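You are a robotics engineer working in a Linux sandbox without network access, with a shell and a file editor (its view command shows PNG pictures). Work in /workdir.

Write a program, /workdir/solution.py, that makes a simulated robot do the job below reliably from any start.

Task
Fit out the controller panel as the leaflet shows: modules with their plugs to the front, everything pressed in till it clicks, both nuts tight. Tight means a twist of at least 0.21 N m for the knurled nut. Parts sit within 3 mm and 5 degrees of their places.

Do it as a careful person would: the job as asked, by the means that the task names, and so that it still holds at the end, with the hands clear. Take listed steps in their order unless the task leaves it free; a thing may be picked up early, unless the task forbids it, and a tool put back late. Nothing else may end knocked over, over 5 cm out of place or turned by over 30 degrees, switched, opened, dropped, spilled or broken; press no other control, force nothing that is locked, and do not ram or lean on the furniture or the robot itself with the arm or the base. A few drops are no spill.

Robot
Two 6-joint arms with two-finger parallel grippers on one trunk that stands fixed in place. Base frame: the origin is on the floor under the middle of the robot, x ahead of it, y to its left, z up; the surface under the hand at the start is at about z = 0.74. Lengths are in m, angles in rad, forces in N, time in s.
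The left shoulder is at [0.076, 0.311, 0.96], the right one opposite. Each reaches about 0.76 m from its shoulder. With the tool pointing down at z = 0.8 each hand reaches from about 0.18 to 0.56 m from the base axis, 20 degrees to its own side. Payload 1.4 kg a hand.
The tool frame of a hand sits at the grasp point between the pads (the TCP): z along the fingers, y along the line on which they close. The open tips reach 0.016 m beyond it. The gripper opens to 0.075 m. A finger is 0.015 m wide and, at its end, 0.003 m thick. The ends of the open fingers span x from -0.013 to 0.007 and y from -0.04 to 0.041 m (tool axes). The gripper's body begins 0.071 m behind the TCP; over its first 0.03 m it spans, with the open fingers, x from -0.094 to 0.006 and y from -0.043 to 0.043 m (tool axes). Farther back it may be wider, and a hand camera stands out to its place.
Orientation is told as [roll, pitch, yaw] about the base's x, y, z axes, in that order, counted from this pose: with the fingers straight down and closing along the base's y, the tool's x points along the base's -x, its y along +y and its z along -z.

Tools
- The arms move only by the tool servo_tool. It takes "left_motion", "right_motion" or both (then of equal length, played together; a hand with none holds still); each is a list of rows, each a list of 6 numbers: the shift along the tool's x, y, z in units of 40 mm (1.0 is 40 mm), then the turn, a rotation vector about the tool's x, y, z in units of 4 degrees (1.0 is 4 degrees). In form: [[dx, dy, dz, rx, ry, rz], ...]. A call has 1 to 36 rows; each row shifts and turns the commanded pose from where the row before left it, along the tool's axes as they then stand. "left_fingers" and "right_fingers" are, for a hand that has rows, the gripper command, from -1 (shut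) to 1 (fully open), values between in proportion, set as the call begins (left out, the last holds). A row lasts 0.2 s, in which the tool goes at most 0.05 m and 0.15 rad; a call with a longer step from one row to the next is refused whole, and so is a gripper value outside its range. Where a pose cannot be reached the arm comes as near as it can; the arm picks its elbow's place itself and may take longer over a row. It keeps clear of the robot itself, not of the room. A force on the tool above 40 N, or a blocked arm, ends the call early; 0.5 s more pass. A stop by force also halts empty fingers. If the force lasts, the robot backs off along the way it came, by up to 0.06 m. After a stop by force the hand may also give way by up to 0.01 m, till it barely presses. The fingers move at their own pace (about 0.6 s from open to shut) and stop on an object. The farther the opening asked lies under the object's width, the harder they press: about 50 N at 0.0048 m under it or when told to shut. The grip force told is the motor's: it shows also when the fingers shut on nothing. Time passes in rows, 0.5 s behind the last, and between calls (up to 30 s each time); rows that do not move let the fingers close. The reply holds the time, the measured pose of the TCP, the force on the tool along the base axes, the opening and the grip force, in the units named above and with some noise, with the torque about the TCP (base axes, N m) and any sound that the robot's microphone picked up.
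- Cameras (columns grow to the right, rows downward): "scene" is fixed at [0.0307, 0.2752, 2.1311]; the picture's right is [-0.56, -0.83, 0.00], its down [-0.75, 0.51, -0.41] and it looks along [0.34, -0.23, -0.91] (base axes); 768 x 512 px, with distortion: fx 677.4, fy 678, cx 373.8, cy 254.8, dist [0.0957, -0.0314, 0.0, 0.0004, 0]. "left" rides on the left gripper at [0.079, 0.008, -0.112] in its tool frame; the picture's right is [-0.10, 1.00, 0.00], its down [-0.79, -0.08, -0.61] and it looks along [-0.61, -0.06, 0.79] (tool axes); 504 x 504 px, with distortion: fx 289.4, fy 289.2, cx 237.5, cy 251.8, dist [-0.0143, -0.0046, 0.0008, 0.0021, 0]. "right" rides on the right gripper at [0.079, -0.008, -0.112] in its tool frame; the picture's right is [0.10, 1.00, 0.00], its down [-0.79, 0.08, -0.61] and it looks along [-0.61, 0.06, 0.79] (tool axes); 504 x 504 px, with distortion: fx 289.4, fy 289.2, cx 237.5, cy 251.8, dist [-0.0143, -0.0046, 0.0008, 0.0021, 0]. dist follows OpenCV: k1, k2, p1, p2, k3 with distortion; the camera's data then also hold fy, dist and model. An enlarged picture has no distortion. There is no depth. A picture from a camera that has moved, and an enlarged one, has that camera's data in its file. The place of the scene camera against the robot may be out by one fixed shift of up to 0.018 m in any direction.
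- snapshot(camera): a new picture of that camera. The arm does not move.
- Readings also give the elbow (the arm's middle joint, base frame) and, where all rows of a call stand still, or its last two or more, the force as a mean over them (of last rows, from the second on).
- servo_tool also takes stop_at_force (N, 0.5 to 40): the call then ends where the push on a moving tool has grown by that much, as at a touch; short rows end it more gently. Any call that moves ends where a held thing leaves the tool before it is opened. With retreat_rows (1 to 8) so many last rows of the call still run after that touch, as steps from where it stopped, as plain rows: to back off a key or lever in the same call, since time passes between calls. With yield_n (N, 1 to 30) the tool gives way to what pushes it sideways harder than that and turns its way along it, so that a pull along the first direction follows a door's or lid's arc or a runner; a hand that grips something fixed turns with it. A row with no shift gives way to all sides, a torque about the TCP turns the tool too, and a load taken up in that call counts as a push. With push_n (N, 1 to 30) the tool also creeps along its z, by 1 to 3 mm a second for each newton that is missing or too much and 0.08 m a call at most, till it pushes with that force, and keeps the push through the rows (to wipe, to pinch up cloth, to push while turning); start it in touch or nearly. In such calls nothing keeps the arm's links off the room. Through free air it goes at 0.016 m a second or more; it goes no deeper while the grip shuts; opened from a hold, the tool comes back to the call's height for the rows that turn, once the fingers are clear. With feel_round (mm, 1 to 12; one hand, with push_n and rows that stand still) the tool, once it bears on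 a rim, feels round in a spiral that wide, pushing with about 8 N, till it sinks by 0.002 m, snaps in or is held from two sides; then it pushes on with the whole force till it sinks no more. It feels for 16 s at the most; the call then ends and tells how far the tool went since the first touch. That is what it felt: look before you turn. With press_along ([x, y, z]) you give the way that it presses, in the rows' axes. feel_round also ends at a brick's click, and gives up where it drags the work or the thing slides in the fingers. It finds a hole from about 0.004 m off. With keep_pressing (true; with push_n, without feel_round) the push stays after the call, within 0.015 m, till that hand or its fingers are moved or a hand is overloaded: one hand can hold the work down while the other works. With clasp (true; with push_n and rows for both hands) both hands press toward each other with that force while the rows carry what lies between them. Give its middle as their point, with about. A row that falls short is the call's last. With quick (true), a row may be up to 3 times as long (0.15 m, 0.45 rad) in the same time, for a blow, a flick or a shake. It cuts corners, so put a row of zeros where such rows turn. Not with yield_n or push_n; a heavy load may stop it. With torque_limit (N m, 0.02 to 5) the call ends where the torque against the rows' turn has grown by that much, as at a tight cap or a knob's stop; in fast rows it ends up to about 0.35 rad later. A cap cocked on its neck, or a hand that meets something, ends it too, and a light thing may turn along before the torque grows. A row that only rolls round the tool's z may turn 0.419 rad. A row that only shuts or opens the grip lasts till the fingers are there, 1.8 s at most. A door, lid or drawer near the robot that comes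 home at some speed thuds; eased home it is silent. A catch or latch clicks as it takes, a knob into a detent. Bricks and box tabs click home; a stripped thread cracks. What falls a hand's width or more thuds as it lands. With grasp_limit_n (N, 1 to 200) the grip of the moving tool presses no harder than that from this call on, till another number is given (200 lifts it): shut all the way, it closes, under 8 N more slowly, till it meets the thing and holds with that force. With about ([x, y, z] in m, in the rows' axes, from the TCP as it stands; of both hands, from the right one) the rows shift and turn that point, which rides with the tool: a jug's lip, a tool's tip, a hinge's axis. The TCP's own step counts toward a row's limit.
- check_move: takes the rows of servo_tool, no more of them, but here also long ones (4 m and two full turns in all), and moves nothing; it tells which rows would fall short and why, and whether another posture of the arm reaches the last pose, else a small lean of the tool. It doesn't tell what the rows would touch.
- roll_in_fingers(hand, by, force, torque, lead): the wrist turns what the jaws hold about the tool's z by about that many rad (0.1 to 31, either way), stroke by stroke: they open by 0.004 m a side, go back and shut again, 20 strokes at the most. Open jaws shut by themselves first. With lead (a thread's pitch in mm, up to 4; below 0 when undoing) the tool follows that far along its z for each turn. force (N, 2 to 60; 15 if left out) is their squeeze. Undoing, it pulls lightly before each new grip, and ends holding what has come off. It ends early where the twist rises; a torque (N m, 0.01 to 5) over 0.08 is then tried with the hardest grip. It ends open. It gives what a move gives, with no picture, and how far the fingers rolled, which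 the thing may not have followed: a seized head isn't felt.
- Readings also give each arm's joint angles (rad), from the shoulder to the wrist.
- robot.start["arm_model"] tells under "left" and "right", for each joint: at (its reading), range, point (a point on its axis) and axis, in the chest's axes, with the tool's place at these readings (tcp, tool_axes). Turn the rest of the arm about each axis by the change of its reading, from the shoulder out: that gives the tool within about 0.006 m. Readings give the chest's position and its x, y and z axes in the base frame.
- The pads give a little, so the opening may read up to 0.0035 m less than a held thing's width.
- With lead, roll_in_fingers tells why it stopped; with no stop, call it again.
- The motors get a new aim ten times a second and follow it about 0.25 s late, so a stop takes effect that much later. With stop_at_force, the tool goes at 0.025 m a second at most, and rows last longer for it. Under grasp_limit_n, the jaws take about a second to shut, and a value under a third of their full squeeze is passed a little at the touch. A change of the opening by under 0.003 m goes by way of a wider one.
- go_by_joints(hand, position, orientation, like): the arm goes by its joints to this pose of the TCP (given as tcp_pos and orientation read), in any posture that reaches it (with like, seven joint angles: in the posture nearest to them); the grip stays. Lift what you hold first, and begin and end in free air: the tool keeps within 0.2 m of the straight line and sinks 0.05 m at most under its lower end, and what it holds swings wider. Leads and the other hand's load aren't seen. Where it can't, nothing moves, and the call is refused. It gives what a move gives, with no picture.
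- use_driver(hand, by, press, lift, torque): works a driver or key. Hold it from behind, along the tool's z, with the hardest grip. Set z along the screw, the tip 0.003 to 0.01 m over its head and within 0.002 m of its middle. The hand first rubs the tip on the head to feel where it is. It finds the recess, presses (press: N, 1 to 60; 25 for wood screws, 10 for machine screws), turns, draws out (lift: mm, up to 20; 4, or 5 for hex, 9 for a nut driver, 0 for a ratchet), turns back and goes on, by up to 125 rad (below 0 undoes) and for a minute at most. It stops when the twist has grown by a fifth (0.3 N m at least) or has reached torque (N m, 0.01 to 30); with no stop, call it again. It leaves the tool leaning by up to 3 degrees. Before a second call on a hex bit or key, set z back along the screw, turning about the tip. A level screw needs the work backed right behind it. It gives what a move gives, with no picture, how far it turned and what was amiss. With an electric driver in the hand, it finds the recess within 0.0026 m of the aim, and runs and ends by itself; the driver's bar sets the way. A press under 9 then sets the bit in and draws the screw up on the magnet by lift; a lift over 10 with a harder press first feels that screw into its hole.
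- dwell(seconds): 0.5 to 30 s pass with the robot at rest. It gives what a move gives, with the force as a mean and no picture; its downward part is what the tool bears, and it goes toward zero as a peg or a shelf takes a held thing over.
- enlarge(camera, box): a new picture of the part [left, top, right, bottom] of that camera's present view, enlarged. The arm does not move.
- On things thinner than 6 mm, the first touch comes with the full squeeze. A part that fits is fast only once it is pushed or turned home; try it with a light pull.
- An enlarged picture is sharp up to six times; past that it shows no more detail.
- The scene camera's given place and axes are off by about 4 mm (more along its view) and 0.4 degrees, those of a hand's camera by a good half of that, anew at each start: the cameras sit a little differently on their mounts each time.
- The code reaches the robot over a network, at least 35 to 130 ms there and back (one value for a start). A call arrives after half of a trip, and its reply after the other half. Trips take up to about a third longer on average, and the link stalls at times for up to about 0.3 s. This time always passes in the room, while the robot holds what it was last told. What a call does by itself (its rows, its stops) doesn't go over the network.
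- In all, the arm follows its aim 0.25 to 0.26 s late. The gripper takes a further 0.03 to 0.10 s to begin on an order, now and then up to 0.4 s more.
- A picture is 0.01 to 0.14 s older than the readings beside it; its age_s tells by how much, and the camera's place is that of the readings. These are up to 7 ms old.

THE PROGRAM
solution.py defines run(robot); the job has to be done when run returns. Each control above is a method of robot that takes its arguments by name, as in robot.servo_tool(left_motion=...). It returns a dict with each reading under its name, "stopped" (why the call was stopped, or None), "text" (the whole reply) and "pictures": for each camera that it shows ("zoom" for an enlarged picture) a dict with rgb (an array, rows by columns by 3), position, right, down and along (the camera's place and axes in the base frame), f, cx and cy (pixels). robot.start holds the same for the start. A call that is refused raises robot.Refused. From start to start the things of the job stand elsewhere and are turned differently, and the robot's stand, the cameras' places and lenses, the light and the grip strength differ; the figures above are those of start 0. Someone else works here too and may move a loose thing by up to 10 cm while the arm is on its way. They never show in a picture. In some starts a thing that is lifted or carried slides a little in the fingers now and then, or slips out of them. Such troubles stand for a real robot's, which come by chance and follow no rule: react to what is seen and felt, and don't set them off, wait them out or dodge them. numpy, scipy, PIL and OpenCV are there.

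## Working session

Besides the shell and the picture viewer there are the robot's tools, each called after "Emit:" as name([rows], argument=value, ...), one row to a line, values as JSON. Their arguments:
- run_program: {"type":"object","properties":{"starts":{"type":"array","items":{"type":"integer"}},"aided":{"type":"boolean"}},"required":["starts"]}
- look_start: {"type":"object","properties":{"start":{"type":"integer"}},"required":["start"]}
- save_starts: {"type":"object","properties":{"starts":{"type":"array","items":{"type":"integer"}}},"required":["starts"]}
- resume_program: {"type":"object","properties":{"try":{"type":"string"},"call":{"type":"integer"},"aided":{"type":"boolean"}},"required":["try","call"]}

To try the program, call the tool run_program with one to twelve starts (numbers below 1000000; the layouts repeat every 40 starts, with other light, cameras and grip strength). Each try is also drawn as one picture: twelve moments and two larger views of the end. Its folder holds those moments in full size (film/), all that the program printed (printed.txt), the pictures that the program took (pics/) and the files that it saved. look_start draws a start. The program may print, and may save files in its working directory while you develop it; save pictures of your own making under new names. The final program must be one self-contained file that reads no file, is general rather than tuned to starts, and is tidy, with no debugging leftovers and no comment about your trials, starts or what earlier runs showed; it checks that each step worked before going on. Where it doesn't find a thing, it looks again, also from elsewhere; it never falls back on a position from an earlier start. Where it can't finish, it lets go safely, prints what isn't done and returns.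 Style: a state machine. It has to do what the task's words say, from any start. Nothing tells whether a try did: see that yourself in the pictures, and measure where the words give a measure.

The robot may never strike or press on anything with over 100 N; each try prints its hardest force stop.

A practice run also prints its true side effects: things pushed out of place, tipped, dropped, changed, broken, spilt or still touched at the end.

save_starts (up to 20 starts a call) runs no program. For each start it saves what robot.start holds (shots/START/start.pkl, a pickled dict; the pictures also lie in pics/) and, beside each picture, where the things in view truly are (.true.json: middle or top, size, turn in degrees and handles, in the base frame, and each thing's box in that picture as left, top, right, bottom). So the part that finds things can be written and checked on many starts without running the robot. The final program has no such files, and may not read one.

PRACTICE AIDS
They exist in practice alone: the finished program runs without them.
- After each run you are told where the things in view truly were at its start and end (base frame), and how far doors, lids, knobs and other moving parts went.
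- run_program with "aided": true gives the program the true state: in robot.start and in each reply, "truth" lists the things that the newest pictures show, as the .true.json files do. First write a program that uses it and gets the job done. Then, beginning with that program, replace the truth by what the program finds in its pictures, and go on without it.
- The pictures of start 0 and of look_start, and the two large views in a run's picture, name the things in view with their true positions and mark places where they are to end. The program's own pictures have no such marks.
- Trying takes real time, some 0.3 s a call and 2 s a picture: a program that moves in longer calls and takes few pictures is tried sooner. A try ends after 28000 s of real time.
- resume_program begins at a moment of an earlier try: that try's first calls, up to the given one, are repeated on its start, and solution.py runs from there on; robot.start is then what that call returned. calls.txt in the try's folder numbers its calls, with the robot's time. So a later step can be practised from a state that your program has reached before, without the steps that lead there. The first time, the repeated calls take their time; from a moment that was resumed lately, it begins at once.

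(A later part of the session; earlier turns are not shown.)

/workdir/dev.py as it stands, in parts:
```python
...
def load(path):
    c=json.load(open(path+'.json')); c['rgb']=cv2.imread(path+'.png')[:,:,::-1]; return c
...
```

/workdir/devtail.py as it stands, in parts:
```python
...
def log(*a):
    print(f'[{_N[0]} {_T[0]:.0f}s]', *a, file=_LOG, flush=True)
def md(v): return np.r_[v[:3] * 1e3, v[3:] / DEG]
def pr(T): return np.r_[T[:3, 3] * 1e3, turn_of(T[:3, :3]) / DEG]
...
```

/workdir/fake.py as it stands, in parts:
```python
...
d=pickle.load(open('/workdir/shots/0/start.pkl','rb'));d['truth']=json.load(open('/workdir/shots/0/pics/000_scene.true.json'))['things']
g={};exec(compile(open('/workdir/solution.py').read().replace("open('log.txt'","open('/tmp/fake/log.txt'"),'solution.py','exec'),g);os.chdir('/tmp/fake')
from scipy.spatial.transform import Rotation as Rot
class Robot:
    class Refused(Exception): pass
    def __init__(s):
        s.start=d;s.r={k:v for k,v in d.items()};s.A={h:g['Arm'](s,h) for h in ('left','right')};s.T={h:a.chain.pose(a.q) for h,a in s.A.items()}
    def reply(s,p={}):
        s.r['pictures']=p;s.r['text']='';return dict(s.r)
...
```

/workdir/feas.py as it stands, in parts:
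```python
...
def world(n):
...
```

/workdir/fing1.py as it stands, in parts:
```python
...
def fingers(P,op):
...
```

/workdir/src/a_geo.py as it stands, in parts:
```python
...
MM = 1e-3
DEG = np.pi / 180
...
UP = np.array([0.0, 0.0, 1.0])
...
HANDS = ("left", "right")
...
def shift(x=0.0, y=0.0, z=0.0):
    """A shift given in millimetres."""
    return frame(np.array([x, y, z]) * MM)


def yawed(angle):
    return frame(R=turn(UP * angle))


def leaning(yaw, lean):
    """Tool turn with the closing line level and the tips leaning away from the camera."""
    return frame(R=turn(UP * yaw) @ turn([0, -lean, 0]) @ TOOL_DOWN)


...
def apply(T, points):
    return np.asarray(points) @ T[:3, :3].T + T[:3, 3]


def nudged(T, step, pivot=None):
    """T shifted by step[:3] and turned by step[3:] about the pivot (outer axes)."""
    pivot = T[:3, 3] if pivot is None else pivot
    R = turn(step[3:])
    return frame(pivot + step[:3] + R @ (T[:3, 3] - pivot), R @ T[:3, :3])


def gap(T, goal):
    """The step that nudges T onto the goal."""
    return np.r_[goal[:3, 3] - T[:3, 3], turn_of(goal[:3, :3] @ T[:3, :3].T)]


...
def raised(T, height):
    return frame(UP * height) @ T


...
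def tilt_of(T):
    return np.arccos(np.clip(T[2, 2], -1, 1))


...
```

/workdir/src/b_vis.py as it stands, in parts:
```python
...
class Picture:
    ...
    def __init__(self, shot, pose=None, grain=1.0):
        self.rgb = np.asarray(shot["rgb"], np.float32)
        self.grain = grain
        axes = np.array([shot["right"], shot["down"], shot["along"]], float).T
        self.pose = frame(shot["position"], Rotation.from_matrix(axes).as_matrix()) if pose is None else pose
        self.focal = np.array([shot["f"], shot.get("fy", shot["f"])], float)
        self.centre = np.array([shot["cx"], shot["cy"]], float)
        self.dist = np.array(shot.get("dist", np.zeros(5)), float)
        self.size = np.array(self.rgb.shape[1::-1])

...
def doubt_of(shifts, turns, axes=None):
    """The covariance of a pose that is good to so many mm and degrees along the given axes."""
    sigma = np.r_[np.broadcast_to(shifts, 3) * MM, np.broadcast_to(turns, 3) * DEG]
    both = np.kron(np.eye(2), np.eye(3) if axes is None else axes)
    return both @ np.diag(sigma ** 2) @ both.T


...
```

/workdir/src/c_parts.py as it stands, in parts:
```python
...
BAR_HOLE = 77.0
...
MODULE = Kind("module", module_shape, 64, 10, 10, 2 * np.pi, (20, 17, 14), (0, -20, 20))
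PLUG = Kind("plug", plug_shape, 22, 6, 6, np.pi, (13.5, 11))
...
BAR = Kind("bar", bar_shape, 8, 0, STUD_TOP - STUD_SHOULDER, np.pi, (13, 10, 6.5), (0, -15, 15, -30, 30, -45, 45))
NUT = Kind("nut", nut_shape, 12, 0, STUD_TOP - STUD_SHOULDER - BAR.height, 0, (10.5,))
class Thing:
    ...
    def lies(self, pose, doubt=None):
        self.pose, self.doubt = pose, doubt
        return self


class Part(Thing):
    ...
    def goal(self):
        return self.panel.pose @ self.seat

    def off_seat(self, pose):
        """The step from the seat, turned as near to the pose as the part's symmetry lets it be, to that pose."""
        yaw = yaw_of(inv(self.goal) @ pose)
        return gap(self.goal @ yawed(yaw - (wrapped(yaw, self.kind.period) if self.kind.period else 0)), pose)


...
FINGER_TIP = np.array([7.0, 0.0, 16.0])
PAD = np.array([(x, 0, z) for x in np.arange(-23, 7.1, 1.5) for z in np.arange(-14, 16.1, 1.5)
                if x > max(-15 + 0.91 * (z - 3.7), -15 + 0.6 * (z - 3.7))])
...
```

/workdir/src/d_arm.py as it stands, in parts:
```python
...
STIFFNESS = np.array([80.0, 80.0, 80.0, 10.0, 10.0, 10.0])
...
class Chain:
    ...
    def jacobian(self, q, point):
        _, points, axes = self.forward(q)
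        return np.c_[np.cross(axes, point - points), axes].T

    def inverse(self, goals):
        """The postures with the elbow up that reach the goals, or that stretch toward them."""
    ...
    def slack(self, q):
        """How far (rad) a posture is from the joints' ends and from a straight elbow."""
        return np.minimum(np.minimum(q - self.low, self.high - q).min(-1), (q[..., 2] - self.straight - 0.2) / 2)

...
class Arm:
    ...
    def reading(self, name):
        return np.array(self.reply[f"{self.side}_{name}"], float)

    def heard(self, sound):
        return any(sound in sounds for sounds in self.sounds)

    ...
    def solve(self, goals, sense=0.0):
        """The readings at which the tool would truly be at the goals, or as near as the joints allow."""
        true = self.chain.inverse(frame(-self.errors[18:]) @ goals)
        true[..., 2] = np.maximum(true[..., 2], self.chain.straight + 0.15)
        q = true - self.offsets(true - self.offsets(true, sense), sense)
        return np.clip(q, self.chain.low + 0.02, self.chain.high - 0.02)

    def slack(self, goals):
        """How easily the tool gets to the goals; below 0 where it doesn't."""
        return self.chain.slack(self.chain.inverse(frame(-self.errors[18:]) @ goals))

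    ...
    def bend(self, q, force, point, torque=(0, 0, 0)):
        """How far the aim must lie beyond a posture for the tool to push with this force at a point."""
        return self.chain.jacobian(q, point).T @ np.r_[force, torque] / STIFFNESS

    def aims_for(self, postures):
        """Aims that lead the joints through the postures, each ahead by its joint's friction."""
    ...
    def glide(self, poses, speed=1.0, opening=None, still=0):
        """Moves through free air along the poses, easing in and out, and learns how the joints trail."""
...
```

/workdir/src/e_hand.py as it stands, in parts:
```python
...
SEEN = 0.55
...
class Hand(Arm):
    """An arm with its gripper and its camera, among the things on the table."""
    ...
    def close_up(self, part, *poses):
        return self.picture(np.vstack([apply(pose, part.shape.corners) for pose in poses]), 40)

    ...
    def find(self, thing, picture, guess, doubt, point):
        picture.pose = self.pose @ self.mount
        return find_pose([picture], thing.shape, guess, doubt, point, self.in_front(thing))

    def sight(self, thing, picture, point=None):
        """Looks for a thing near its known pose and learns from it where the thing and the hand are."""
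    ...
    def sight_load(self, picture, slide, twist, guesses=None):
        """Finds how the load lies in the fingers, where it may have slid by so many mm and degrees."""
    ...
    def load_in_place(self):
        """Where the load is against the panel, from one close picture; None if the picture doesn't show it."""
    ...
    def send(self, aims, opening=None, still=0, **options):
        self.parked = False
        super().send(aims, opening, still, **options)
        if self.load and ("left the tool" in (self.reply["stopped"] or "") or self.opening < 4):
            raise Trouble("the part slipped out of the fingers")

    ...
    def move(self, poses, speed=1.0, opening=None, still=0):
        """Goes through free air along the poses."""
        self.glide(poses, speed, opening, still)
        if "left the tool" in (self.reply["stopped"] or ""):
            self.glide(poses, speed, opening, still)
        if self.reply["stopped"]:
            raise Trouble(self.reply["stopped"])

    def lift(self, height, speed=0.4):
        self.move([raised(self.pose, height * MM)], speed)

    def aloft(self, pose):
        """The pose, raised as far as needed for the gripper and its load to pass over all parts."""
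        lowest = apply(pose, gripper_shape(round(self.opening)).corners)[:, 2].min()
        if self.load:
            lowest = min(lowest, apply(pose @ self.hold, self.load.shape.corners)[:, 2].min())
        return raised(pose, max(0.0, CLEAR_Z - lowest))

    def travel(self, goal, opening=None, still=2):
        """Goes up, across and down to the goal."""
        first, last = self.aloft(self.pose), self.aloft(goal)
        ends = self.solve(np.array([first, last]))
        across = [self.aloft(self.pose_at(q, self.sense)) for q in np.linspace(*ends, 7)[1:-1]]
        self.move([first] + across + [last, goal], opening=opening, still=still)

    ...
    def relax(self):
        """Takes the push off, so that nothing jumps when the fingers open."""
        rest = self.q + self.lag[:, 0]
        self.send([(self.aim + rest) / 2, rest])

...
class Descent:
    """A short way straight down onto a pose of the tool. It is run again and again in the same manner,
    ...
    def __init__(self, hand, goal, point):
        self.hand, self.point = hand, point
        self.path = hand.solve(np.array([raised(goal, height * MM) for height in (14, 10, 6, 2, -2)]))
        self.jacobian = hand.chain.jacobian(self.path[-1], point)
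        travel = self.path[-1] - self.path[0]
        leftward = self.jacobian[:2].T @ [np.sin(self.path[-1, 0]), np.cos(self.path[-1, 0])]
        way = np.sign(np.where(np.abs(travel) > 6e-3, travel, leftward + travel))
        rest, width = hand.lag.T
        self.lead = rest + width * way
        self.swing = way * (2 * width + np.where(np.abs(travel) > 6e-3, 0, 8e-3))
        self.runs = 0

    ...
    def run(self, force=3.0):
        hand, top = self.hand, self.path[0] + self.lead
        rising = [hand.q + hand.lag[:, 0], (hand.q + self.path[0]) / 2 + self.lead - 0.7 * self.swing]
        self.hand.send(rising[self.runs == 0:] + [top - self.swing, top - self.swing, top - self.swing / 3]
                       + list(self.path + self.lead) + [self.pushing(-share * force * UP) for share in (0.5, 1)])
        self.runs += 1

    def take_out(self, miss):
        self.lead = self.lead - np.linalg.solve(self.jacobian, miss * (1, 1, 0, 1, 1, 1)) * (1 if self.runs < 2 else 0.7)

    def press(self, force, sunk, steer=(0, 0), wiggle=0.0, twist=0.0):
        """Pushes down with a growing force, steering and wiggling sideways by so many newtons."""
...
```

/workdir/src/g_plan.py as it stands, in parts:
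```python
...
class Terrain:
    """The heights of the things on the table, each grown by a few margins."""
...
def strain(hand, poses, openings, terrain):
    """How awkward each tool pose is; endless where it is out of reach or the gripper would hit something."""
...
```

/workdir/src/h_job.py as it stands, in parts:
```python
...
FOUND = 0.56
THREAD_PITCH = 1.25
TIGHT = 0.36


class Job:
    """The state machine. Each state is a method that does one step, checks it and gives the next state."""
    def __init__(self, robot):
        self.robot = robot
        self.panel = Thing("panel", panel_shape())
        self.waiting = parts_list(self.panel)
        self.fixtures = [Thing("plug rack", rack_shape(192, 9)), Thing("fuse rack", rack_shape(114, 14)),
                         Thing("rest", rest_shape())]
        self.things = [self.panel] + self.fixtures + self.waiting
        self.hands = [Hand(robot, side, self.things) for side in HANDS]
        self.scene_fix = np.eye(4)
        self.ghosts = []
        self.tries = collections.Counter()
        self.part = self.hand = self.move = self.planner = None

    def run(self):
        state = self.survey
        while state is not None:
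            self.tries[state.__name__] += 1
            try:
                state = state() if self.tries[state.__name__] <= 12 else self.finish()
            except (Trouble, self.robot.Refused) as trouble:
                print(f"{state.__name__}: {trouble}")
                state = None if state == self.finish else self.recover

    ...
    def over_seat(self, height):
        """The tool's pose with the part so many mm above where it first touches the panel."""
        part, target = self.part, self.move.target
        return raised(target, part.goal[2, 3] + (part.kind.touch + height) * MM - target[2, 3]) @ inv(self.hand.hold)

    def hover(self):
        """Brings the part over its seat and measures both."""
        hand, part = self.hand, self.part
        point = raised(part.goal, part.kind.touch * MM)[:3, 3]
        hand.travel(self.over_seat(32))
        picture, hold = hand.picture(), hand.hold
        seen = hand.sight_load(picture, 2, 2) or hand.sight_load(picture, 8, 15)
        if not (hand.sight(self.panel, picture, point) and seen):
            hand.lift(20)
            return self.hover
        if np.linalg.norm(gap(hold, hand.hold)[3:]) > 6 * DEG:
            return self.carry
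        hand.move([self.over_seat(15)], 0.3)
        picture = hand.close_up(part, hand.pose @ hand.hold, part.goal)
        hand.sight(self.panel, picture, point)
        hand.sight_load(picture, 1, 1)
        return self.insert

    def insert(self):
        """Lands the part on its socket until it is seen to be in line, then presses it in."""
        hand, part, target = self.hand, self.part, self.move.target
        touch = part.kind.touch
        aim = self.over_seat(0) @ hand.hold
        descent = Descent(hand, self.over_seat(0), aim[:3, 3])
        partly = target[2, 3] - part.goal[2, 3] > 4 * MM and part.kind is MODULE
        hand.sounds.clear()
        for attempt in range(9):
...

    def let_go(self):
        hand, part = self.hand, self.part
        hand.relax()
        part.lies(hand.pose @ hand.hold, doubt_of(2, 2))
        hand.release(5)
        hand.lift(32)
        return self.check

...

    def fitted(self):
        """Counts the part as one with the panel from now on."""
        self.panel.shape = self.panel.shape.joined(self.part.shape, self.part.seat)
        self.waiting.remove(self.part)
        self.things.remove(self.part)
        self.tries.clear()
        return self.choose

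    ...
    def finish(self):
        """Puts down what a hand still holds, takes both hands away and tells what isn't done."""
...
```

```bash
cd /workdir; cat devtail.py build.py dev.py fake.py ov.py; cat feas.py
```

```text
# ======== development instrumentation (not part of the final program)
import pickle as _pickle, time as _time, traceback as _tb
_LOG = open('log.txt', 'w'); _REC = []; _N = [0]; _T = [0.0]; _LOOKS = []
np.set_printoptions(precision=1, suppress=True, linewidth=220)
def log(*a):
    print(f'[{_N[0]} {_T[0]:.0f}s]', *a, file=_LOG, flush=True)
def md(v): return np.r_[v[:3] * 1e3, v[3:] / DEG]
def pr(T): return np.r_[T[:3, 3] * 1e3, turn_of(T[:3, :3]) / DEG]
_STD = ('t:', 'left_', 'right_', 'chest ', 'left joints', 'right joints')
class Spy:
    def __init__(s, robot): s._r = robot; s.start = robot.start; s.Refused = robot.Refused
    def __getattr__(s, name):
        def call(**k):
            r = getattr(s._r, name)(**k); _N[0] += 1; _T[0] = r.get('t', _T[0])
            for shot in r.get('pictures', {}).values(): shot['call'] = _N[0]
            _REC.append((name, k, {a: b if a != 'pictures' else {c: {e: f for e, f in d.items() if e != 'rgb'} for c, d in b.items()} for a, b in r.items()}))
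            extra = [l for l in r['text'].split('\n') if l and not l.startswith(_STD + ('stops so far',))]
            if (extra and name not in ('snapshot', 'enlarge')) or r['stopped']: log('   >>', name, r['stopped'], ' | '.join(extra)[:400])
            return r
        return call
_pinit = Picture.__init__
def _pi(self, shot, *a, **k):
    _pinit(self, shot, *a, **k); self.call = shot.get('call', 0)
Picture.__init__ = _pi
_find = find_pose
def find_pose(pictures, shape, guess, doubt, pivot, others=(), **k):
    t = _time.process_time(); f = _find(pictures, shape, guess, doubt, pivot, others, **k)
    name = next((th.name for th in _THINGS if th.shape is shape), '?')
    own = apply(inv(guess), pivot)
    log(f'   fit#{len(_LOOKS)} {name} {f.score:.2f}/{f.count} d', md(np.r_[apply(f.pose, own) - pivot, gap(guess, f.pose)[3:]]), 'prior', md(np.sqrt(np.diag(doubt))), 'post', md(np.sqrt(np.diag(f.doubt))) if f.doubt is not None else None, f'{_time.process_time() - t:.1f}s')
    _LOOKS.append(dict(name=name, pics=[(p.call, p.pose.copy(), p.grain) for p in pictures], shape=(shape.solids, shape.edges), guess=guess, doubt=doubt, pivot=pivot, pose=f.pose, score=f.score, post=f.doubt, others=[(o.solids, T, s) for o, T, s in others]))
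    return f
_correct = Arm.correct; _FIX = []
def _co(self, thing, fit, point):
    _FIX.append(dict(side=self.side, name=thing.name, q=self.q.copy(), sense=self.sense.copy(), seen=inv(self.pose) @ fit.pose, pose=thing.pose.copy(), post=fit.doubt, point=point, call=_N[0], aim=self.aim.copy()))
    return _correct(self, thing, fit, point)
Arm.correct = _co
_THINGS = []
_hinit = Hand.__init__
def _hi(self, robot, side, things):
    global _THINGS
    _THINGS = things; _hinit(self, robot, side, things)
Hand.__init__ = _hi
_run = run
def run(robot):
    try: _run(Spy(robot))
    except Exception: log(_tb.format_exc()); print(_tb.format_exc()[-600:])
    finally: _pickle.dump(dict(start={a: b for a, b in robot.start.items() if a != 'pictures'}, rec=_REC, looks=_LOOKS, fix=_FIX), open('rec.pkl', 'wb'))
import sys,glob
src=''.join(open(f).read() for f in sorted(glob.glob('/workdir/src/[a-y]_*.py')))
for extra in sys.argv[1:]: src+='\n\n'+open(extra).read()
compile(src,'solution.py','exec');open('/workdir/solution.py','w').write(src);print(len(src.split('\n')),'lines')
import json, pickle, glob, os, time, sys
_src=''.join(open(f).read() for f in sorted(glob.glob('/workdir/src/[a-y]_*.py')))
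exec(compile(_src,'ALL','exec'))
open('/workdir/v/ALL.py','w').write(_src)
from mont import mont
np.set_printoptions(precision=2,suppress=True,linewidth=200)
def load(path):
    c=json.load(open(path+'.json')); c['rgb']=cv2.imread(path+'.png')[:,:,::-1]; return c
def overlay(pic,items,scale=1,gain=1.0):
    im=np.clip(255*(pic.rgb[:,:,::-1]/255)**gain,0,255).astype(np.uint8).copy()
    if scale!=1: im=cv2.resize(im,None,fx=scale,fy=scale,interpolation=cv2.INTER_CUBIC)
    for it in items:
        shape,pose=it[:2]; others=it[2] if len(it)>2 else ()
        o=Outline(pic,shape,pose,others)
        if not len(o): continue
        o.measure(3,1.0); m,w=o.match(pose,1.8)
        for p,ww in zip(o.pixels,w):
            cv2.circle(im,tuple((((p+.5)*scale-.5)*16).round().astype(int).tolist()),14,(0,255,255) if ww>.3 else (255,0,255),-1,cv2.LINE_AA,4)
    return im
def pr(T): return np.r_[T[:3,3]*1e3,turn_of(T[:3,:3])/DEG]
def mmdeg(v): return np.r_[v[:3]*1e3,v[3:]/DEG]
def firmness(*a): return np.linalg.inv(doubt_of(*a))
"""A crude stand-in robot (no physics, start pictures only) to catch programming errors before a real try."""
import pickle,json,sys,os,numpy as np,copy
os.makedirs('/tmp/fake',exist_ok=True)
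d=pickle.load(open('/workdir/shots/0/start.pkl','rb'));d['truth']=json.load(open('/workdir/shots/0/pics/000_scene.true.json'))['things']
g={};exec(compile(open('/workdir/solution.py').read().replace("open('log.txt'","open('/tmp/fake/log.txt'"),'solution.py','exec'),g);os.chdir('/tmp/fake')
from scipy.spatial.transform import Rotation as Rot
class Robot:
    class Refused(Exception): pass
    def __init__(s):
        s.start=d;s.r={k:v for k,v in d.items()};s.A={h:g['Arm'](s,h) for h in ('left','right')};s.T={h:a.chain.pose(a.q) for h,a in s.A.items()}
    def reply(s,p={}):
        s.r['pictures']=p;s.r['text']='';return dict(s.r)
    def servo_tool(s,**k):
        for h,a in s.A.items():
            rows=k.get(h+'_motion',[]);assert len(rows)<=36
            for r in rows:
                r=np.array(r);assert np.linalg.norm(r[:3])*.04<=.05 and np.linalg.norm(r[3:])*4*np.pi/180<=.15
                s.T[h]=s.T[h]@g['frame'](r[:3]*.04,g['turn'](r[3:]*4*np.pi/180));s.r['t']+=.2
            a.q,m=a.chain.inverse(s.T[h],a.q)
            if m>1e-3: print('unreachable',h,m)
            s.r[h+'_tcp_pos']=s.T[h][:3,3];s.r[h+'_orientation']=Rot.from_matrix(s.T[h][:3,:3]@g['TOOL_DOWN']).as_euler('xyz');s.r[h+'_joint angles']=np.insert(a.q,2,0)
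            if h+'_fingers' in k: s.r[h+'_opening']=.0375*(k[h+'_fingers']+1)
        s.r['t']+=.6
        return s.reply()
    def snapshot(s,camera): return s.reply({camera:dict(d['pictures'][camera])})
    def enlarge(s,camera,box): return s.reply({'zoom':dict(d['pictures'][camera])})
g['SEEN']=-1
_f=g['_find']
def ff(pictures,shape,guess,doubt,pivot,others=(),**k):
    if len(sys.argv)>1:_f(pictures,shape,guess,doubt,pivot,others,**k)
    return g['Fit'](guess,1,100,doubt*.1)
g['_find']=ff
g['run'](Robot());print(os.popen('tail -3 /tmp/fake/log.txt').read())
"""ov.py RUN look1 look2 ... : overlays of logged fits; 'c12' shows the picture of call 12"""
from dev import *
def rec(run): return pickle.load(open(f'/workdir/runs/{run}/rec.pkl','rb'))
_M={}
def shot(run,call):
    if run not in _M:
        calls=[i+1 for i,(n,k,r) in enumerate(rec(run)['rec']) if r.get('pictures')]
        files=sorted((f for f in glob.glob(f'/workdir/runs/{run}/pics/*.png') if '/000_' not in f),key=lambda f:int(os.path.basename(f).split('_')[0]))
        _M[run]=dict(zip(calls[::-1],files[::-1]))
    return load(_M[run][call][:-4])
def mk(solids,edges=()):
    s=Shape();s.solids=list(solids);s.edges=list(edges);return s
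def look(run,R,i):
    L=R['looks'][i]
    return [Picture(shot(run,c),T,g) for c,T,g in L['pics']],mk(*L['shape']),[(mk(s),T,k) for s,T,k in L['others']],L
if __name__=='__main__':
    ims=[];cols=4;scale=.75
    for a in sys.argv[1:]:
        if '_' in a: run=a;R=rec(run)
        elif a[0]=='s': scale=float(a[1:])
        elif a[0]=='n': cols=int(a[1:])
        elif a[0]=='c':
            im=(255*(shot(run,int(a[1:]))['rgb'][:,:,::-1]/255)**.75).astype(np.uint8).copy();cv2.putText(im,a,(5,20),0,.7,(255,255,255),2);ims.append(im)
        else:
            pics,S,O,L=look(run,R,int(a))
            for p in pics:
                im=overlay(p,[(S,L['pose'],O)],gain=.75);cv2.putText(im,f"{a} {L['name']} {L['score']:.2f}",(5,20),0,.7,(255,255,255),2);ims.append(im)
    mont(ims,min(cols,len(ims)),'/workdir/v/a.png',scale)
from dev import *
class Rb: pass
def world(n):
    r=Rb(); r.start=pickle.load(open(f'shots/{n}/start.pkl','rb')); T=json.load(open(f'shots/{n}/pics/000_scene.true.json'))['things']
    panel=Thing('panel',panel_shape(),False).lies(frame([.574,.030,.74]),doubt_of(.15,.07)); parts=parts_list(panel)
    def P(t,z=.74): return frame([*t['centre'][:2],z])@yawed((t['yaw']+90)*DEG)
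    D=doubt_of((2.5,2.5,.3),(.3,.3,3))
    for p,nm in zip(parts,('power','processor','safety','input','output')):
        for t in T:
            if t['name'].startswith(nm): p.lies(P(t),D)
    for p in parts[5:10]: p.lies(frame([.48,dict(red=.249,white=.287,blue=.325,grey=.363,yellow=.401)[p.colour],.743]),D)
    R=[t for t in T if 'relay' in t['name']]
    for p,t in zip([parts[i] for i in (10,11,13,12)],R): p.lies(P(t),D)
    for p in parts[14:17]: p.lies(frame([.565,dict(red=-.187,yellow=-.225,green=-.263)[p.colour],.743]),D)
    for t in T:
        if 'bar' in t['name']: parts[17].lies(frame([*t['centre'][:2],t['centre'][2]-.004])@yawed(t['yaw']*DEG),D)
    rng=np.random.default_rng(n)
    for p,y in zip(parts[18:],(-.34,-.39)): p.lies(frame([rng.uniform(.5,.78),y,.74]),D)
    fix=[Thing('plug rack',rack_shape(192,9),False).lies(frame([.48,.325,.74]),D),Thing('fuse rack',rack_shape(114,14),False).lies(frame([.565,-.225,.74]),D),Thing('rest',rest_shape(),False).lies(frame([.657,-.2,.74]),D)]
    return r,panel,parts,[panel]+parts+fix
def desc(m):
    if m is None: return 'NONE'
    T=m.part.pose@m.entry; G=m.target@m.held; lean=lambda T:np.degrees(np.arccos(-T[2,2])); hd=lambda T:np.degrees(np.arctan2(-T[0,1],T[1,1]))
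    tip=apply(m.held,FINGER_TIP*MM)/MM
    return f"{m.hand.side[0]}{lean(T):.0f}@{hd(T):.0f}>{hd(G):.0f} a{tip[0]:.0f}d{m.part.kind.size[2]-tip[2]:.0f}"+(f" sk{np.degrees(np.linalg.norm(gap(m.entry,m.held)[3:])):.0f}" if not np.allclose(m.entry,m.held) else '')+('' if m.final else f' ST({m.target[0,3]:.2f},{m.target[1,3]:.2f})')+f' c{m.cost:.1f}'
if __name__=='__main__':
  sel=eval(sys.argv[2]) if len(sys.argv)>2 else range(20)
  for n in eval(sys.argv[1]):
    r,panel,parts,things=world(n); H=[Hand(r,s,things) for s in HANDS]; out=[]; t=time.time()
    for i,p in enumerate(parts):
        if p.pose is not None and i in sel:
            o=f'{i}({p.pose[0,3]:.2f},{p.pose[1,3]:.2f},{yaw_of(p.pose)/DEG:.0f})' if p.kind in(MODULE,BAR,NUT) else f'{i}'
            for k in range(3):
                m=Planner(H,p,things).next_move(); o+=' '+desc(m)
                if m is None or m.final: break
                p.pose=m.target
            out.append(o)
        p.pose=p.goal
    print(n,' | '.join(out),f'{time.time()-t:.0f}s',flush=True)
```

```bash
cd /workdir; ls runs runs/009*; ls start0 start0/pics; cat mont.py; sed -n 1,200p x2.py | head -150
```

```text
runs:
001_start0
003_start0
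004_start0
005_start10
005_start12
005_start2
005_start3
006_start10
006_start3
007_start0
007_start3
007_start5
008_start0
008_start5
009_start0
009_start1
009_start10
009_start3
009_start5
009_start6

runs/009_start0:
calls.txt
film
film.png
log.txt
pics
printed.txt
rec.pkl
solution.py

runs/009_start1:
calls.txt
film
film.png
log.txt
pics
printed.txt
rec.pkl
solution.py

runs/009_start10:
calls.txt
film
film.png
log.txt
pics
printed.txt
rec.pkl
solution.py

runs/009_start3:
calls.txt
film
film.png
log.txt
pics
printed.txt
rec.pkl
solution.py

runs/009_start5:
calls.txt
film
film.png
log.txt
pics
printed.txt
rec.pkl
solution.py

runs/009_start6:
calls.txt
film
film.png
log.txt
pics
printed.txt
rec.pkl
solution.py
start0:
pics

start0/pics:
000_left.json
000_left.png
000_right.json
000_right.png
000_scene.json
000_scene.png
import cv2, numpy as np, sys
def mont(ims, cols, out, scale=1):
    ims=[cv2.imread(i) if isinstance(i,str) else i for i in ims]
    h=max(i.shape[0] for i in ims); w=max(i.shape[1] for i in ims)
    rows=(len(ims)+cols-1)//cols
    M=np.zeros((rows*h,cols*w,3),np.uint8)
    for k,i in enumerate(ims):
        M[(k//cols)*h:(k//cols)*h+i.shape[0],(k%cols)*w:(k%cols)*w+i.shape[1]]=i
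    if scale!=1: M=cv2.resize(M,None,fx=scale,fy=scale,interpolation=cv2.INTER_AREA if scale<1 else cv2.INTER_CUBIC)
    cv2.imwrite(out,M)
if __name__=='__main__':
    mont(sys.argv[4:],int(sys.argv[2]),sys.argv[1],float(sys.argv[3]))
RNG = np.random.default_rng()
def rel(h, part):
    """part relative to its goal, from one picture, without touching the arm's error estimate"""
    pose = h.pose
    pics = [h.picture(np.vstack([body(part, pose @ h.hold), body(part, part.goal)]), 40)]
    host = part.host; pt = part.goal[:3, 3]
    f = find_pose(pics, host.shape, host.pose, doubt_of(2, .6), pt, h.in_front(host))
    if f.score < SEEN or not h.sight_load(pics, doubt_of(.7, .7)): log('rel failed'); return None
    return gap(f.pose @ part.seat, pose @ h.hold)
def probe(h, part):
    f = part.kind.foot; step = RNG.choice([3, 6]); n = 5 if step == 3 else 4
    h.travel(raised(part.goal, (f + 30) * MM) @ inv(h.hold)); h.send(h.aim, still=2)
    h.sight(part.host if not part.host.loose else part.host.host, [h.picture()], part.goal[:3, 3])
    h.glide([raised(part.goal, (f + 15) * MM) @ inv(h.hold)], .3); check(h, part, 'hover')
    heights = f - 2 + step * np.arange(n + 1)[::-1]
    Q, _ = h.solve(np.array([raised(part.goal, z * MM) @ inv(h.hold) for z in heights]))
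    foot = raised(part.goal, f * MM)[:3, 3]
    J = h.chain.jacobian(Q[-1], foot)
    way = np.sign(Q[-1] - Q[0]); way[[0, 4, 5]] = np.sign(J[1, [0, 4, 5]])
    rest, width = h.lag.T.copy()
    delta = rest + width * way
    swing = way * (2 * width + np.array([8, 0, 0, 0, 8, 8]) * 1e-3)
    B = h.bend(Q[-1], (0, 0, -1), foot)
    log('step', step, 'way', way, 'delta', delta * 1e3, 'B', B * 1e3)
    for k in range(16):
        want = np.zeros(6)
        if k < 4: want[:2] = 2.5 * MM, -2.5 * MM
        elif k < 11: want[:2] = RNG.normal(0, .6 * MM, 2)
        d = delta + np.linalg.solve(J, want)
        up = [h.q + rest, (h.q + Q[0]) / 2 + d - swing * [.6, 1, 1, 1, .6, .6], Q[0] + d - swing, Q[0] + d - swing, Q[0] + d - swing / 3]
        h.send(up[k == 0:] + list(Q + d) + [Q[-1] + d + B * 1.5, Q[-1] + d + B * 3])
        z0 = (h.pose @ h.hold)[2, 3]; F0 = h.reading('wrist_force')
        e = rel(h, part)
        if e is None: continue
        z1 = []
        for F in (7,):
            h.send([Q[-1] + d + B * (F - 2), Q[-1] + d + B * F]); z1.append((h.pose @ h.hold)[2, 3] - z0)
        log('PECK', part.kind.name, step, k, 'want', want[:2] * 1e3, 'seen', md(e), 'sink7', np.array(z1) * 1e3, 'F', F0, h.reading('wrist_force'), 'lag', (h.aim - h.q - 7 * B) * 1e3)
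        inside = e[2] + z1[0] < (f - 2.5) * MM
        if h.reply.get('heard') or (k >= 10 and inside): break
        if not inside:
            miss = e - want; miss[2] = 0
            delta -= np.linalg.solve(J, miss) * (1 if k == 0 else .6)
    if inside:
        for F in (7, 10, 13, 16, 19, 22, 25, 28):
            q, _ = h.solve(np.array([raised(part.goal, max(0, e[2] - 4 * MM)) @ inv(h.hold)]))
            a = q[0] + delta
            h.send([a + B * (F - 1.5), a + B * F]); r = h.reply
            e2 = rel(h, part); e = e if e2 is None else e2
            log('PRESS', part.kind.name, F, 'seen', md(e), 'read', md(gap(part.goal, h.pose @ h.hold)), 'F', h.reading('wrist_force'), r.get('heard'))
            if r.get('heard') or r['stopped']: break
    h.send([(h.aim + h.q + rest) / 2, h.q + rest]); check(h, part, 'relaxed')
    return inside
def run(robot):
    panel, parts, H = setup(robot)
    L, R = H['left'], H['right']
    relays = sorted(parts[10:14], key=lambda p: p.pose is None or -min(R.room(p.pose @ grip_on(RELAY, 40 * DEG, 0, 13), 36, [p]), R.solve((p.pose @ grip_on(RELAY, 40 * DEG, 0, 13))[None])[1][0] / 5))
    relay = relays[0]; relay.seat = parts[12].seat
    for h, part, lean, ahead, depth in ((R, parts[14], 25, 0, 14), (R, relay, 40, 0, 13), (L, parts[0], 40, 0, 8), (L, parts[5], 40, 0, 11)):
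        log('=====', part.name)
        if part.pose is None or (part is parts[5] and not ok): continue
        ok = False
        if pick(h, part, lean, ahead, depth):
            ok = probe(h, part); leave(h, part)
        if part is relay: h.park()
    L.travel(frame((.42, .1, .9)) @ leaning(0, 20 * DEG))
    R.travel(frame((.36, -.16, .93)) @ leaning(80 * DEG, 45 * DEG)); R.send(R.aim, still=2); R.picture()
    R.picture(apply(L.pose, np.array([[.1, 0, -.14], [0, 0, .02], [-.09, 0, -.1]])))
    R.park(); L.park()
```

View /workdir/start0/pics/000_scene.png

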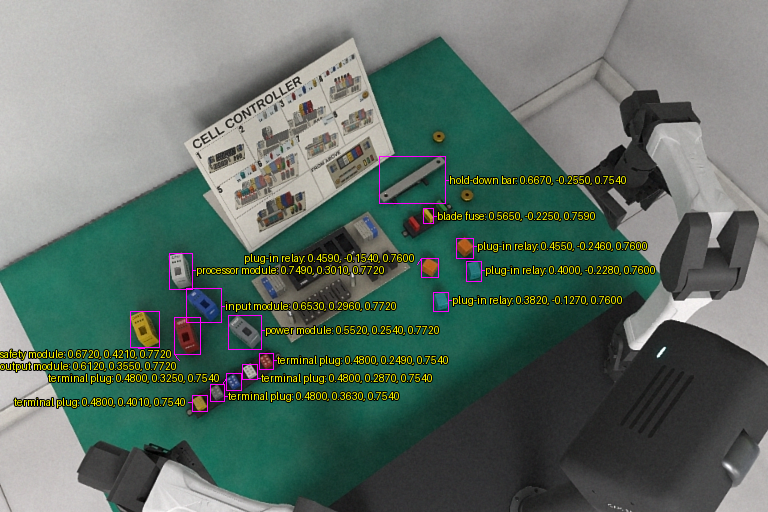

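```bash
cd /workdir; sed -i 's/m.part.kind.size\[2\]/m.part.kind.height/' feas.py; cat > t2.py <<'E'
from feas import *
r,panel,parts,things=world(0); H=[Hand(r,s,things) for s in HANDS]
for p in parts[:18]: p.pose=p.goal
T=Terrain(things[:19])
print(np.degrees(H[0].chain.low),np.degrees(H[0].chain.high))
hs=np.arange(180,-181,-5)
for p in parts[18:]:
  for h in H:
    out=[]
    for lean in range(0,61,5):
        tool=leaning(0,lean*DEG); x,_,z=apply(tool,PAD).T; t=z-z.min()<8
        G=shift(-x[t].mean(),0,12-8-z.min())@tool
        P=np.array([[raised(p.goal,k*MM)@yawed(a*DEG)@G for a in hs] for k in (0,16)])
        c=strain(h,P,48,T).max(0); f=np.isfinite(c)&(h.slack(P).min(0)>.12)
        if f.any():
            lab,n=ndimage.label(f); k=np.argmax(np.bincount(lab[f])); out.append(f'{lean}:{hs[lab==k][0]}..{hs[lab==k][-1]}')
    print(p.goal[:2,3],h.side,*out)
E
python t2.py
```

```text
[-148.  -88.    2.  -88.    2. -118.] [173. 118. 175.  88. 178. 118.]
[0.53 0.16] left 0:-85..-130 5:95..25 10:95..-125 15:90..-120 20:80..-115 25:75..-110 30:75..-105 35:70..-105 40:70..-105 45:70..-100 50:65..-100 55:65..-100 60:65..-95
[0.53 0.16] right 45:60..30 50:75..15 55:80..5 60:75..0
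[0.53 0.  ] left 25:10..-75 30:20..-85 35:30..-95 40:30..-95 45:35..-100 50:35..-100 55:35..-80 60:35..-75
[0.53 0.  ] right 25:70..-5 30:85..-20 35:90..-25 40:95..-30 45:100..-30 50:100..-35 55:100..-35 60:100..-35
```

```bash
cd /workdir; python - <<'E'
import re
s=open('src/h_job.py').read()
a=s.index('    def insert(self):'); b=s.index('    def let_go(self):')
new='''    def land(self):
        """Lands the part lightly on its socket and looks whether it is in line."""
        hand, part, descent = self.hand, self.part, self.descent
        descent.run()
        pose = hand.load_in_place()
        if pose is None:
            return self.back_off
        self.miss = gap(descent.goal @ hand.hold, pose)
        aside = np.abs(self.miss[:2]).max() / MM + abs(self.miss[5]) * BAR_HOLE * (part.kind is BAR)
        if self.miss[2] < -1.2 * MM or aside < 1.5 + 0.1 * descent.runs:
            return self.start_thread if part.kind is NUT else self.push
        return self.adjust

    def adjust(self):
        if self.descent.runs >= 9:
            return self.back_off
        self.descent.take_out(self.miss)
        return self.land

    def back_off(self):
        self.hand.relax()
        self.hand.lift(25)
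        return self.hover

    def push(self):
        """Pushes the part in, with a wiggle if need be. One that came in aslant is only pushed partway."""
        hand, part, descent = self.hand, self.part, self.descent
        touch = part.kind.touch
        if part.kind is BAR:
            force, enough = 6, touch / 2
        elif tilt_of(self.move.target) > 1 * DEG:
            force, enough = 7, 2.5
        else:
            force, enough = descent.hardest, touch - 1.2
        steer = -2 * self.miss[:2] / max(np.linalg.norm(self.miss[:2]), 1 * MM)
        sunk = 0.0
        for wiggle in (0, 1.5):
            descent.press(force, touch, steer, wiggle, 0.1 * wiggle * (part.kind is BAR))
            if hand.heard("snap"):
                return self.let_go
            pose = hand.load_in_place()
            sunk = sunk if pose is None else (part.goal[2, 3] - pose[2, 3]) / MM + touch
            if sunk > enough:
                return self.let_go
        return self.let_go if sunk > 3.5 and part.kind is not BAR else self.adjust

'''
s=s[:a]+new+s[b:]
s=s.replace('''        hand.sight_load(picture, 1, 1)
        return self.insert
''','''        hand.sight_load(picture, 1, 1)
        self.descent = Descent(hand, self.over_seat(0), point)
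        hand.sounds.clear()
        return self.land
''')
s=s.replace('''    def fitted(self):''','''    # ------------------------------------------------------------ the nuts

    def start_thread(self):
        """Gives the nut its first quarter turn and tries with a light pull whether the thread has caught."""
        hand, part = self.hand, self.part
        axis = self.descent.point
        arc = np.array([nudged(hand.pose, np.r_[0, 0, 0, -angle * DEG * UP], axis) for angle in range(0, 91, 6)])
        postures = hand.solve(arc)
        hand.send(hand.aims_for(postures) + [hand.bend(q, -4 * UP, axis) for q in postures])
        before = hand.pose[2, 3]
        hand.send([hand.q + hand.lag[:, 0] + hand.bend(hand.q, force * UP, axis) for force in (0, 2, 4)])
        if hand.pose[2, 3] - before > 6 * MM:
            return self.back_off
        hand.relax()
        part.lies(raised(part.goal, (hand.pose @ hand.hold)[2, 3] - part.goal[2, 3]), doubt_of(1, 1))
        hand.load = None
        hand.grip(Strokes.OPENING)
        hand.lift(25)
        self.strokes = Strokes(hand, part, self.planner.terrain)
        hand.travel(raised(self.strokes.arc[0], part.pose[2, 3] - part.goal[2, 3] + 20 * MM))
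        hand.sight(self.panel, hand.picture(), axis)
        hand.move([raised(self.strokes.arc[0], part.pose[2, 3] - part.goal[2, 3] + 3 * MM)], 0.3)
        return self.screw

    def screw(self):
        """Runs the nut down its stud, stroke by stroke, and watches it sink."""
        hand, part, strokes = self.hand, self.part, self.strokes
        heights = []
        while len(heights) < 90:
            picture = hand.close_up(part, part.pose, part.goal)
            hand.sight(self.panel, picture, part.pose[:3, 3])
            fit = hand.find(part, picture, part.pose, doubt_of((0.7, 0.7, 2), 1), part.pose[:3, 3])
            if fit.score > SEEN:
                part.pose = raised(part.goal, fit.pose[2, 3] - part.goal[2, 3])
            heights.append((part.pose[2, 3] - part.goal[2, 3]) / MM)
            if len(heights) > 5 and heights[-6] - heights[-1] < 0.6:
                return self.tighten if heights[-1] < 2.5 else self.finish
            strokes.turn(heights[-1])
        return self.finish

    def tighten(self):
        """Twists the nut with a firm grip till it stands against the torque."""
        self.strokes.tighten((self.part.pose[2, 3] - self.part.goal[2, 3]) / MM)
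        self.hand.lift(40)
        return self.fitted

    def fitted(self):''')
s=s.replace('''            self.tries[state.__name__] += 1
            try:
                state = state() if self.tries[state.__name__] <= 12 else self.finish()
''','''            self.tries[state.__name__] += 1
            if self.tries[state.__name__] > (30 if state in (self.land, self.adjust, self.push) else 8):
                state = self.finish
            try:
                state = state()
''')
s=s.replace("self.part = self.hand = self.move = self.planner = None","self.part = self.hand = self.move = self.planner = self.descent = self.miss = self.strokes = None")
s=s.replace("THREAD_PITCH = 1.25\nTIGHT = 0.36\n","")
open('src/h_job.py','w').write(s)
s=open('src/e_hand.py').read()
s=s.replace("self.hand, self.point = hand, point\n        self.path","self.hand, self.goal, self.point = hand, goal, point\n        self.path")
s+='''

class Strokes:
    """Turns a nut by swinging the leaning gripper clockwise about its stud, over the widest free arc."""

    OPENING = 50
    TIGHT = 0.36

    def __init__(self, hand, nut, terrain):
        self.hand, self.axis = hand, nut.goal[:3, 3]
        arcs = []
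        for lean in range(15, 46, 5):
            tool = leaning(0, lean * DEG)
            x, _, z = apply(tool, PAD).T
            grip = shift(-x[z < z.min() + 9].mean(), 0, 2.5 - z.min()) @ tool
            poses = np.array([nut.goal @ yawed(heading * DEG) @ grip for heading in np.arange(120, -121, -7.5)])
            free = np.isfinite(strain(hand, poses, self.OPENING, terrain)) & (hand.slack(raised(poses, 16 * MM)) > 0.14)
            runs = ndimage.label(free)[0]
            arc = poses[free & (runs == np.bincount(runs[free], minlength=1).argmax())]
            spare = max(0, len(arc) - 21) // 2
            arcs.append((len(arc) - 2 * spare - lean / 4, arc[spare:len(arc) - spare]))
        self.arc = max(arcs, key=lambda entry: entry[0])[1]
        self.lead = np.zeros(6)

    def come_down(self, height):
        hand = self.hand
        postures = hand.solve(np.array([raised(self.arc[0], (height + more) * MM) for more in (1.5, 0)]), hand.sense)
        hand.send(hand.aims_for(postures) + self.lead)
        self.lead += 0.6 * np.clip(postures[-1] - hand.q, -0.01, 0.01)

    def turn(self, height, squeeze=12):
        """One stroke on the nut at so many mm over its seat, and the way back with open fingers."""
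        hand = self.hand
        self.come_down(height)
        hand.grip(0, grasp_limit_n=squeeze)
        postures = hand.solve(raised(self.arc[1:], height * MM))
        hand.send(hand.aims_for(postures) + [hand.bend(q, -1.5 * UP, self.axis) for q in postures], torque_limit=0.3)
        self.note("stroke", postures)
        self.go_back(height)

    def go_back(self, height):
        hand = self.hand
        done = 1 + int(np.argmin([np.linalg.norm(gap(pose, hand.pose)[3:]) for pose in self.arc]))
        hand.send(hand.q + hand.lag[:, 0], self.OPENING, grasp_limit_n=200)
        hand.send(hand.aims_for(hand.solve(raised(self.arc[:done][::-1], (height + 3) * MM))), still=1)

    def note(self, *what):
        pass

    def tighten(self, height):
        hand = self.hand
        self.come_down(height)
        hand.grip(0)
        for torque in (0.1, 0.2, 0.3, 0.4, 0.4, 0.4, 0.5, 0.5):
            hand.send([hand.q + hand.lag[:, 0] + hand.bend(hand.q, (0, 0, 0), self.axis, -torque * UP)] * 2)
            self.note("tighten", torque)
        hand.relax()
        hand.grip(self.OPENING)
'''
open('src/e_hand.py','w').write(s)

s=open('devtail.py').read()
a=s.index('_run = run')
s=s[:a]+'''def _desc(m):
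    if m is None: return 'NONE'
    G = m.target @ m.held; lean = np.degrees(np.arccos(-G[2, 2])); hd = lambda T: np.degrees(np.arctan2(-T[0, 1], T[1, 1]))
    tip = apply(m.held, FINGER_TIP * MM) / MM
    return (f"{m.hand.side} lean {lean:.0f} " + (f"from {hd(m.part.pose @ m.entry):.0f} " if m.part.pose is not None else '') + f"to {hd(G):.0f} tip {tip.round(0)} skew {np.degrees(np.linalg.norm(gap(m.entry, m.held)[3:])):.0f} "
            + (f'seat dz {(m.target[2, 3] - m.part.goal[2, 3]) / MM:.0f}' if m.final else f'stand {pr(m.target)}') + f' cost {m.cost:.1f}')
def _wrap(name):
    inner = getattr(Job, name)
    def state(self):
        log(f'== {name}', self.part.name if self.part else '')
        t = _time.process_time(); nxt = inner(self); h = self.hand
        if name in ('survey', 'find', 'tour', 'look_around'):
            log('   ', ' | '.join(f'{th.name} {None if th.pose is None else pr(th.pose).round(0)}' for th in self.things if name == 'survey' or th is self.part or th.pose is None))
        if name in ('plan', 'carry'): log('   ', _desc(self.move))
        if name == 'land' and self.miss is not None: log('    miss', md(self.miss), 'F', h.reading('wrist_force'))
        if name == 'push': log('    read', md(self.part.off_seat(h.pose @ h.hold)), 'hardest', round(self.descent.hardest, 1))
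        if name == 'pick' and h.load: log('    opening', round(h.opening, 1), 'hold vs plan', pr(self.move.held @ h.hold))
        if name == 'check' and self.part.pose is not None: log('    off seat', md(self.part.off_seat(self.part.pose)))
        if _time.process_time() - t > 4: log(f'    cpu {_time.process_time() - t:.0f}s')
        if _T[0] > _LIMIT[0]: raise SystemExit
        return nxt
    state.__name__ = name; setattr(Job, name, state)
_finish = Job.finish
def _skip(self):
    if not self.waiting or self.panel.pose is None or not _SKIP: return _finish(self)
    log('!!!! GIVING UP on', self.waiting[0].name); print('gave up on', self.waiting[0].name)
    self.tries.clear(); h = self.hand
    if h is not None:
        h.load = None; h.send(h.q + h.lag[:, 0], min(h.opening + 12, 75), grasp_limit_n=200); h.glide([h.aloft(raised(h.pose, .03))], .5)
    p = self.waiting.pop(0)
    self.waiting[:] = [o for o in self.waiting if not (p.kind is MODULE and o.kind is PLUG and o.colour == p.colour)]
    return self.choose
_skip.__name__ = 'finish'; Job.finish = _skip
for _n, _f in list(vars(Job).items()):
    if callable(_f) and getattr(_f, '__code__', None) is not None and _f.__code__.co_argcount == 1 and _n not in ('run', 'scene_view') and not _n.startswith('_'): _wrap(_n)
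_search = search
def search(view, thing, known):
    f = _search(view, thing, known); log(f'   search {thing.name} {f.score:.2f}'); return f
_lip = Hand.load_in_place
def _li(self):
    p = _lip(self); log('    in place', None if p is None else md(self.load.off_seat(p))); return p
Hand.load_in_place = _li
def _note(self, what, info):
    h = self.hand; J = h.chain.jacobian(h.q, self.axis); W = np.linalg.solve(J.T, (h.aim - h.q) * STIFFNESS)
    log('   ', what, info if what != 'stroke' else '', 'open', round(h.opening, 1), 'grip', h.reading('finger_force'), 'head', round(np.degrees(np.arctan2(-h.pose[0, 1], h.pose[1, 1])), 1), 'tcp', (h.pose[:3, 3] - self.axis) * 1e3, 'lag', (h.aim - h.q) * 1e3, 'W', W[:3], (W[3:] * 100).round(), 'T', h.reading('wrist_torque') * 100, 'F', h.reading('wrist_force'))
Strokes.note = _note
_LIMIT = [3000]; _SKIP = True
def _start_number(robot):
    p = np.array(robot.start['pictures']['scene']['position'])
    return next((n for n, q in _STARTS.items() if np.linalg.norm(p - q) < 1e-3), None)
_survey = Job.calibrate
def _sv(self):
    nxt = _survey(self); n = _start_number(self.robot); keep = _PLAN.get(n)
    if keep is not None and len(self.waiting) == 20: self.waiting[:] = [self.waiting[i] for i in keep]
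    return nxt
_sv.__name__ = 'calibrate'; Job.calibrate = _sv
'''+s[a:].replace("except Exception:","except SystemExit: print('dev time limit')\n    except Exception:")
open('devtail.py','w').write(s)
import pickle
S={n:[round(float(v),4) for v in pickle.load(open(f'shots/{n}/start.pkl','rb'))['pictures']['scene']['position']] for n in range(20)}
open('starts.py','w').write('_STARTS = '+repr(S)+'\n')
open('plan.py','w').write('_PLAN = {}\n')
s=open('fake.py').read()
s=s.replace("a.q,m=a.chain.inverse(s.T[h],a.q)\n            if m>1e-3: print('unreachable',h,m)","a.q=a.chain.inverse(s.T[h])\n            if rows and a.chain.slack(a.q)<-.1: print('unreachable',h,a.chain.slack(a.q))")
s=s.replace("if h+'_fingers' in k: s.r[h+'_opening']=.0375*(k[h+'_fingers']+1)","if h+'_fingers' in k: s.r[h+'_opening']=max(.0375*(k[h+'_fingers']+1),J[0].move.width*1e-3 if J[0].move else 0)")
s=s.replace("g['run'](Robot())","""J=[];_ji=g['Job'].__init__
def ji(s,r): _ji(s,r);J.append(s)
g['Job'].__init__=ji
Robot.enlarge=lambda s,camera,box: s.reply({'zoom':dict(d['pictures'][camera])})
_p=g['Descent'].press
def pp(s,*a,**k): _p(s,*a,**k);s.hand.sounds.append('snap');s.hand.send(s.path[-1])
g['Descent'].press=pp
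_r=g['Descent'].run
def rr(s,*a,**k): _r(s,*a,**k);s.hand.send(s.hand.solve(s.goal))
g['Descent'].run=rr
g['run'](Robot())""")
open('fake.py','w').write(s)
E
python build.py starts.py plan.py devtail.py; time python fake.py 2>&1 | tail -30; grep -c . /tmp/fake/log.txt; grep -v "fit#\|search" /tmp/fake/log.txt | cut -c1-170 | head -60
```

```text
2150 lines
gave up on steel bar
gave up on brass nut
gave up on brass nut
The panel is fitted out.
[726 877s] !!!! GIVING UP on brass nut
[728 879s] == choose brass nut
[728 879s] == finish brass nut

891
[0 0s] == survey 
[12 6s]     panel [565.  26. 740.   0.   0.  -0.] | plug rack [473. 320. 740.  -0.   0.  -0.] | fuse rack [ 409.  549.  740.   -0.   -0. -144.] | rest [ 650. -238.  740. 
[12 6s]     cpu 24s
[12 6s] == calibrate 
[29 27s] == tour 
[59 94s]     teal relay None
[59 94s]     cpu 7s
[59 94s] == choose 
[59 94s] == plan grey module
[60 96s]     left lean 35 from 17 to -0 tip [ 0.  0. 44.] skew 0 seat dz 0 cost 0.4
[60 96s] == approach grey module
[62 100s] == pick grey module
[68 106s]     opening 28.0 hold vs plan [ 0.7 -0.   0.5  0.   0.  -0. ]
[68 106s] == carry grey module
[68 106s]     left lean 35 to -0 tip [-1.  0. 43.] skew 0 seat dz 0 cost 0.0
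[68 106s] == hover grey module
[72 110s] == land grey module
[75 114s]     in place [-0. -0. 10. -0.  0. -0.]
[75 114s]     miss [-0. -0.  0. -0.  0. -0.] F [ 0.1 -0.3 -0.3]
[75 114s] == push grey module
[77 117s]     read [-0. -0.  8. -0.  0. -0.] hardest 14.7
[77 117s] == let_go grey module
[80 120s] == check grey module
[81 120s]     off seat [ 0.  0.  1.  0. -0.  0.]
[81 120s] == fitted grey module
[81 120s] == choose grey module
[81 120s] == plan white module
[81 120s]     left lean 55 from 0 to -0 tip [ 6.  0. 47.] skew 20 seat dz 6 cost 6.8
[81 120s] == approach white module
[83 123s] == pick white module
[89 129s]     opening 28.0 hold vs plan [0.2 0.  0.2 0.  0.  0. ]
[89 129s] == carry white module
[89 129s]     left lean 55 to -0 tip [ 5. -0. 47.] skew 0 seat dz 6 cost 3.5
[89 129s] == hover white module
[93 134s] == land white module
[96 138s]     in place [-0.  -0.  10.   4.5 -0.  -0. ]
[96 138s]     miss [-0. -0.  0. -0.  0. -0.] F [ 0.1 -0.3 -0.3]
[96 138s] == push white module
[98 141s]     read [-0.  -0.   8.   4.5 -0.  -0. ] hardest 11.8
[98 141s] == let_go white module
[101 144s] == check white module
[102 144s]     off seat [ 0.  0.  1. -0.  0.  0.]
[102 144s] == fitted white module
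[102 144s] == choose white module
[102 144s] == plan yellow module
[102 144s]     left lean 45 from -7 to -0 tip [ 1.  0. 50.] skew 0 seat dz 6 cost 3.9
[102 144s] == approach yellow module
[104 148s] == pick yellow module
[110 154s]     opening 28.0 hold vs plan [0.6 0.  0.7 0.  0.  0. ]
[110 154s] == carry yellow module
[110 154s]     left lean 45 to -0 tip [ 1. -0. 49.] skew 0 seat dz 6 cost 3.5
[110 154s] == hover yellow module
[114 159s] == land yellow module
[117 163s]     in place [-0.  -0.  10.   4.5 -0.  -0. ]
[117 163s]     miss [-0. -0.  0. -0.  0. -0.] F [ 0.1 -0.3 -0.3]
[117 163s] == push yellow module
[119 166s]     read [-0.  -0.   8.   4.5 -0.  -0. ] hardest 13.2
[119 166s] == let_go yellow module
[122 169s] == check yellow module
[123 169s]     off seat [ 0.  0.  1. -0.  0.  0.]
real	1m15.971s
user	1m12.585s
sys	0m3.481s
```

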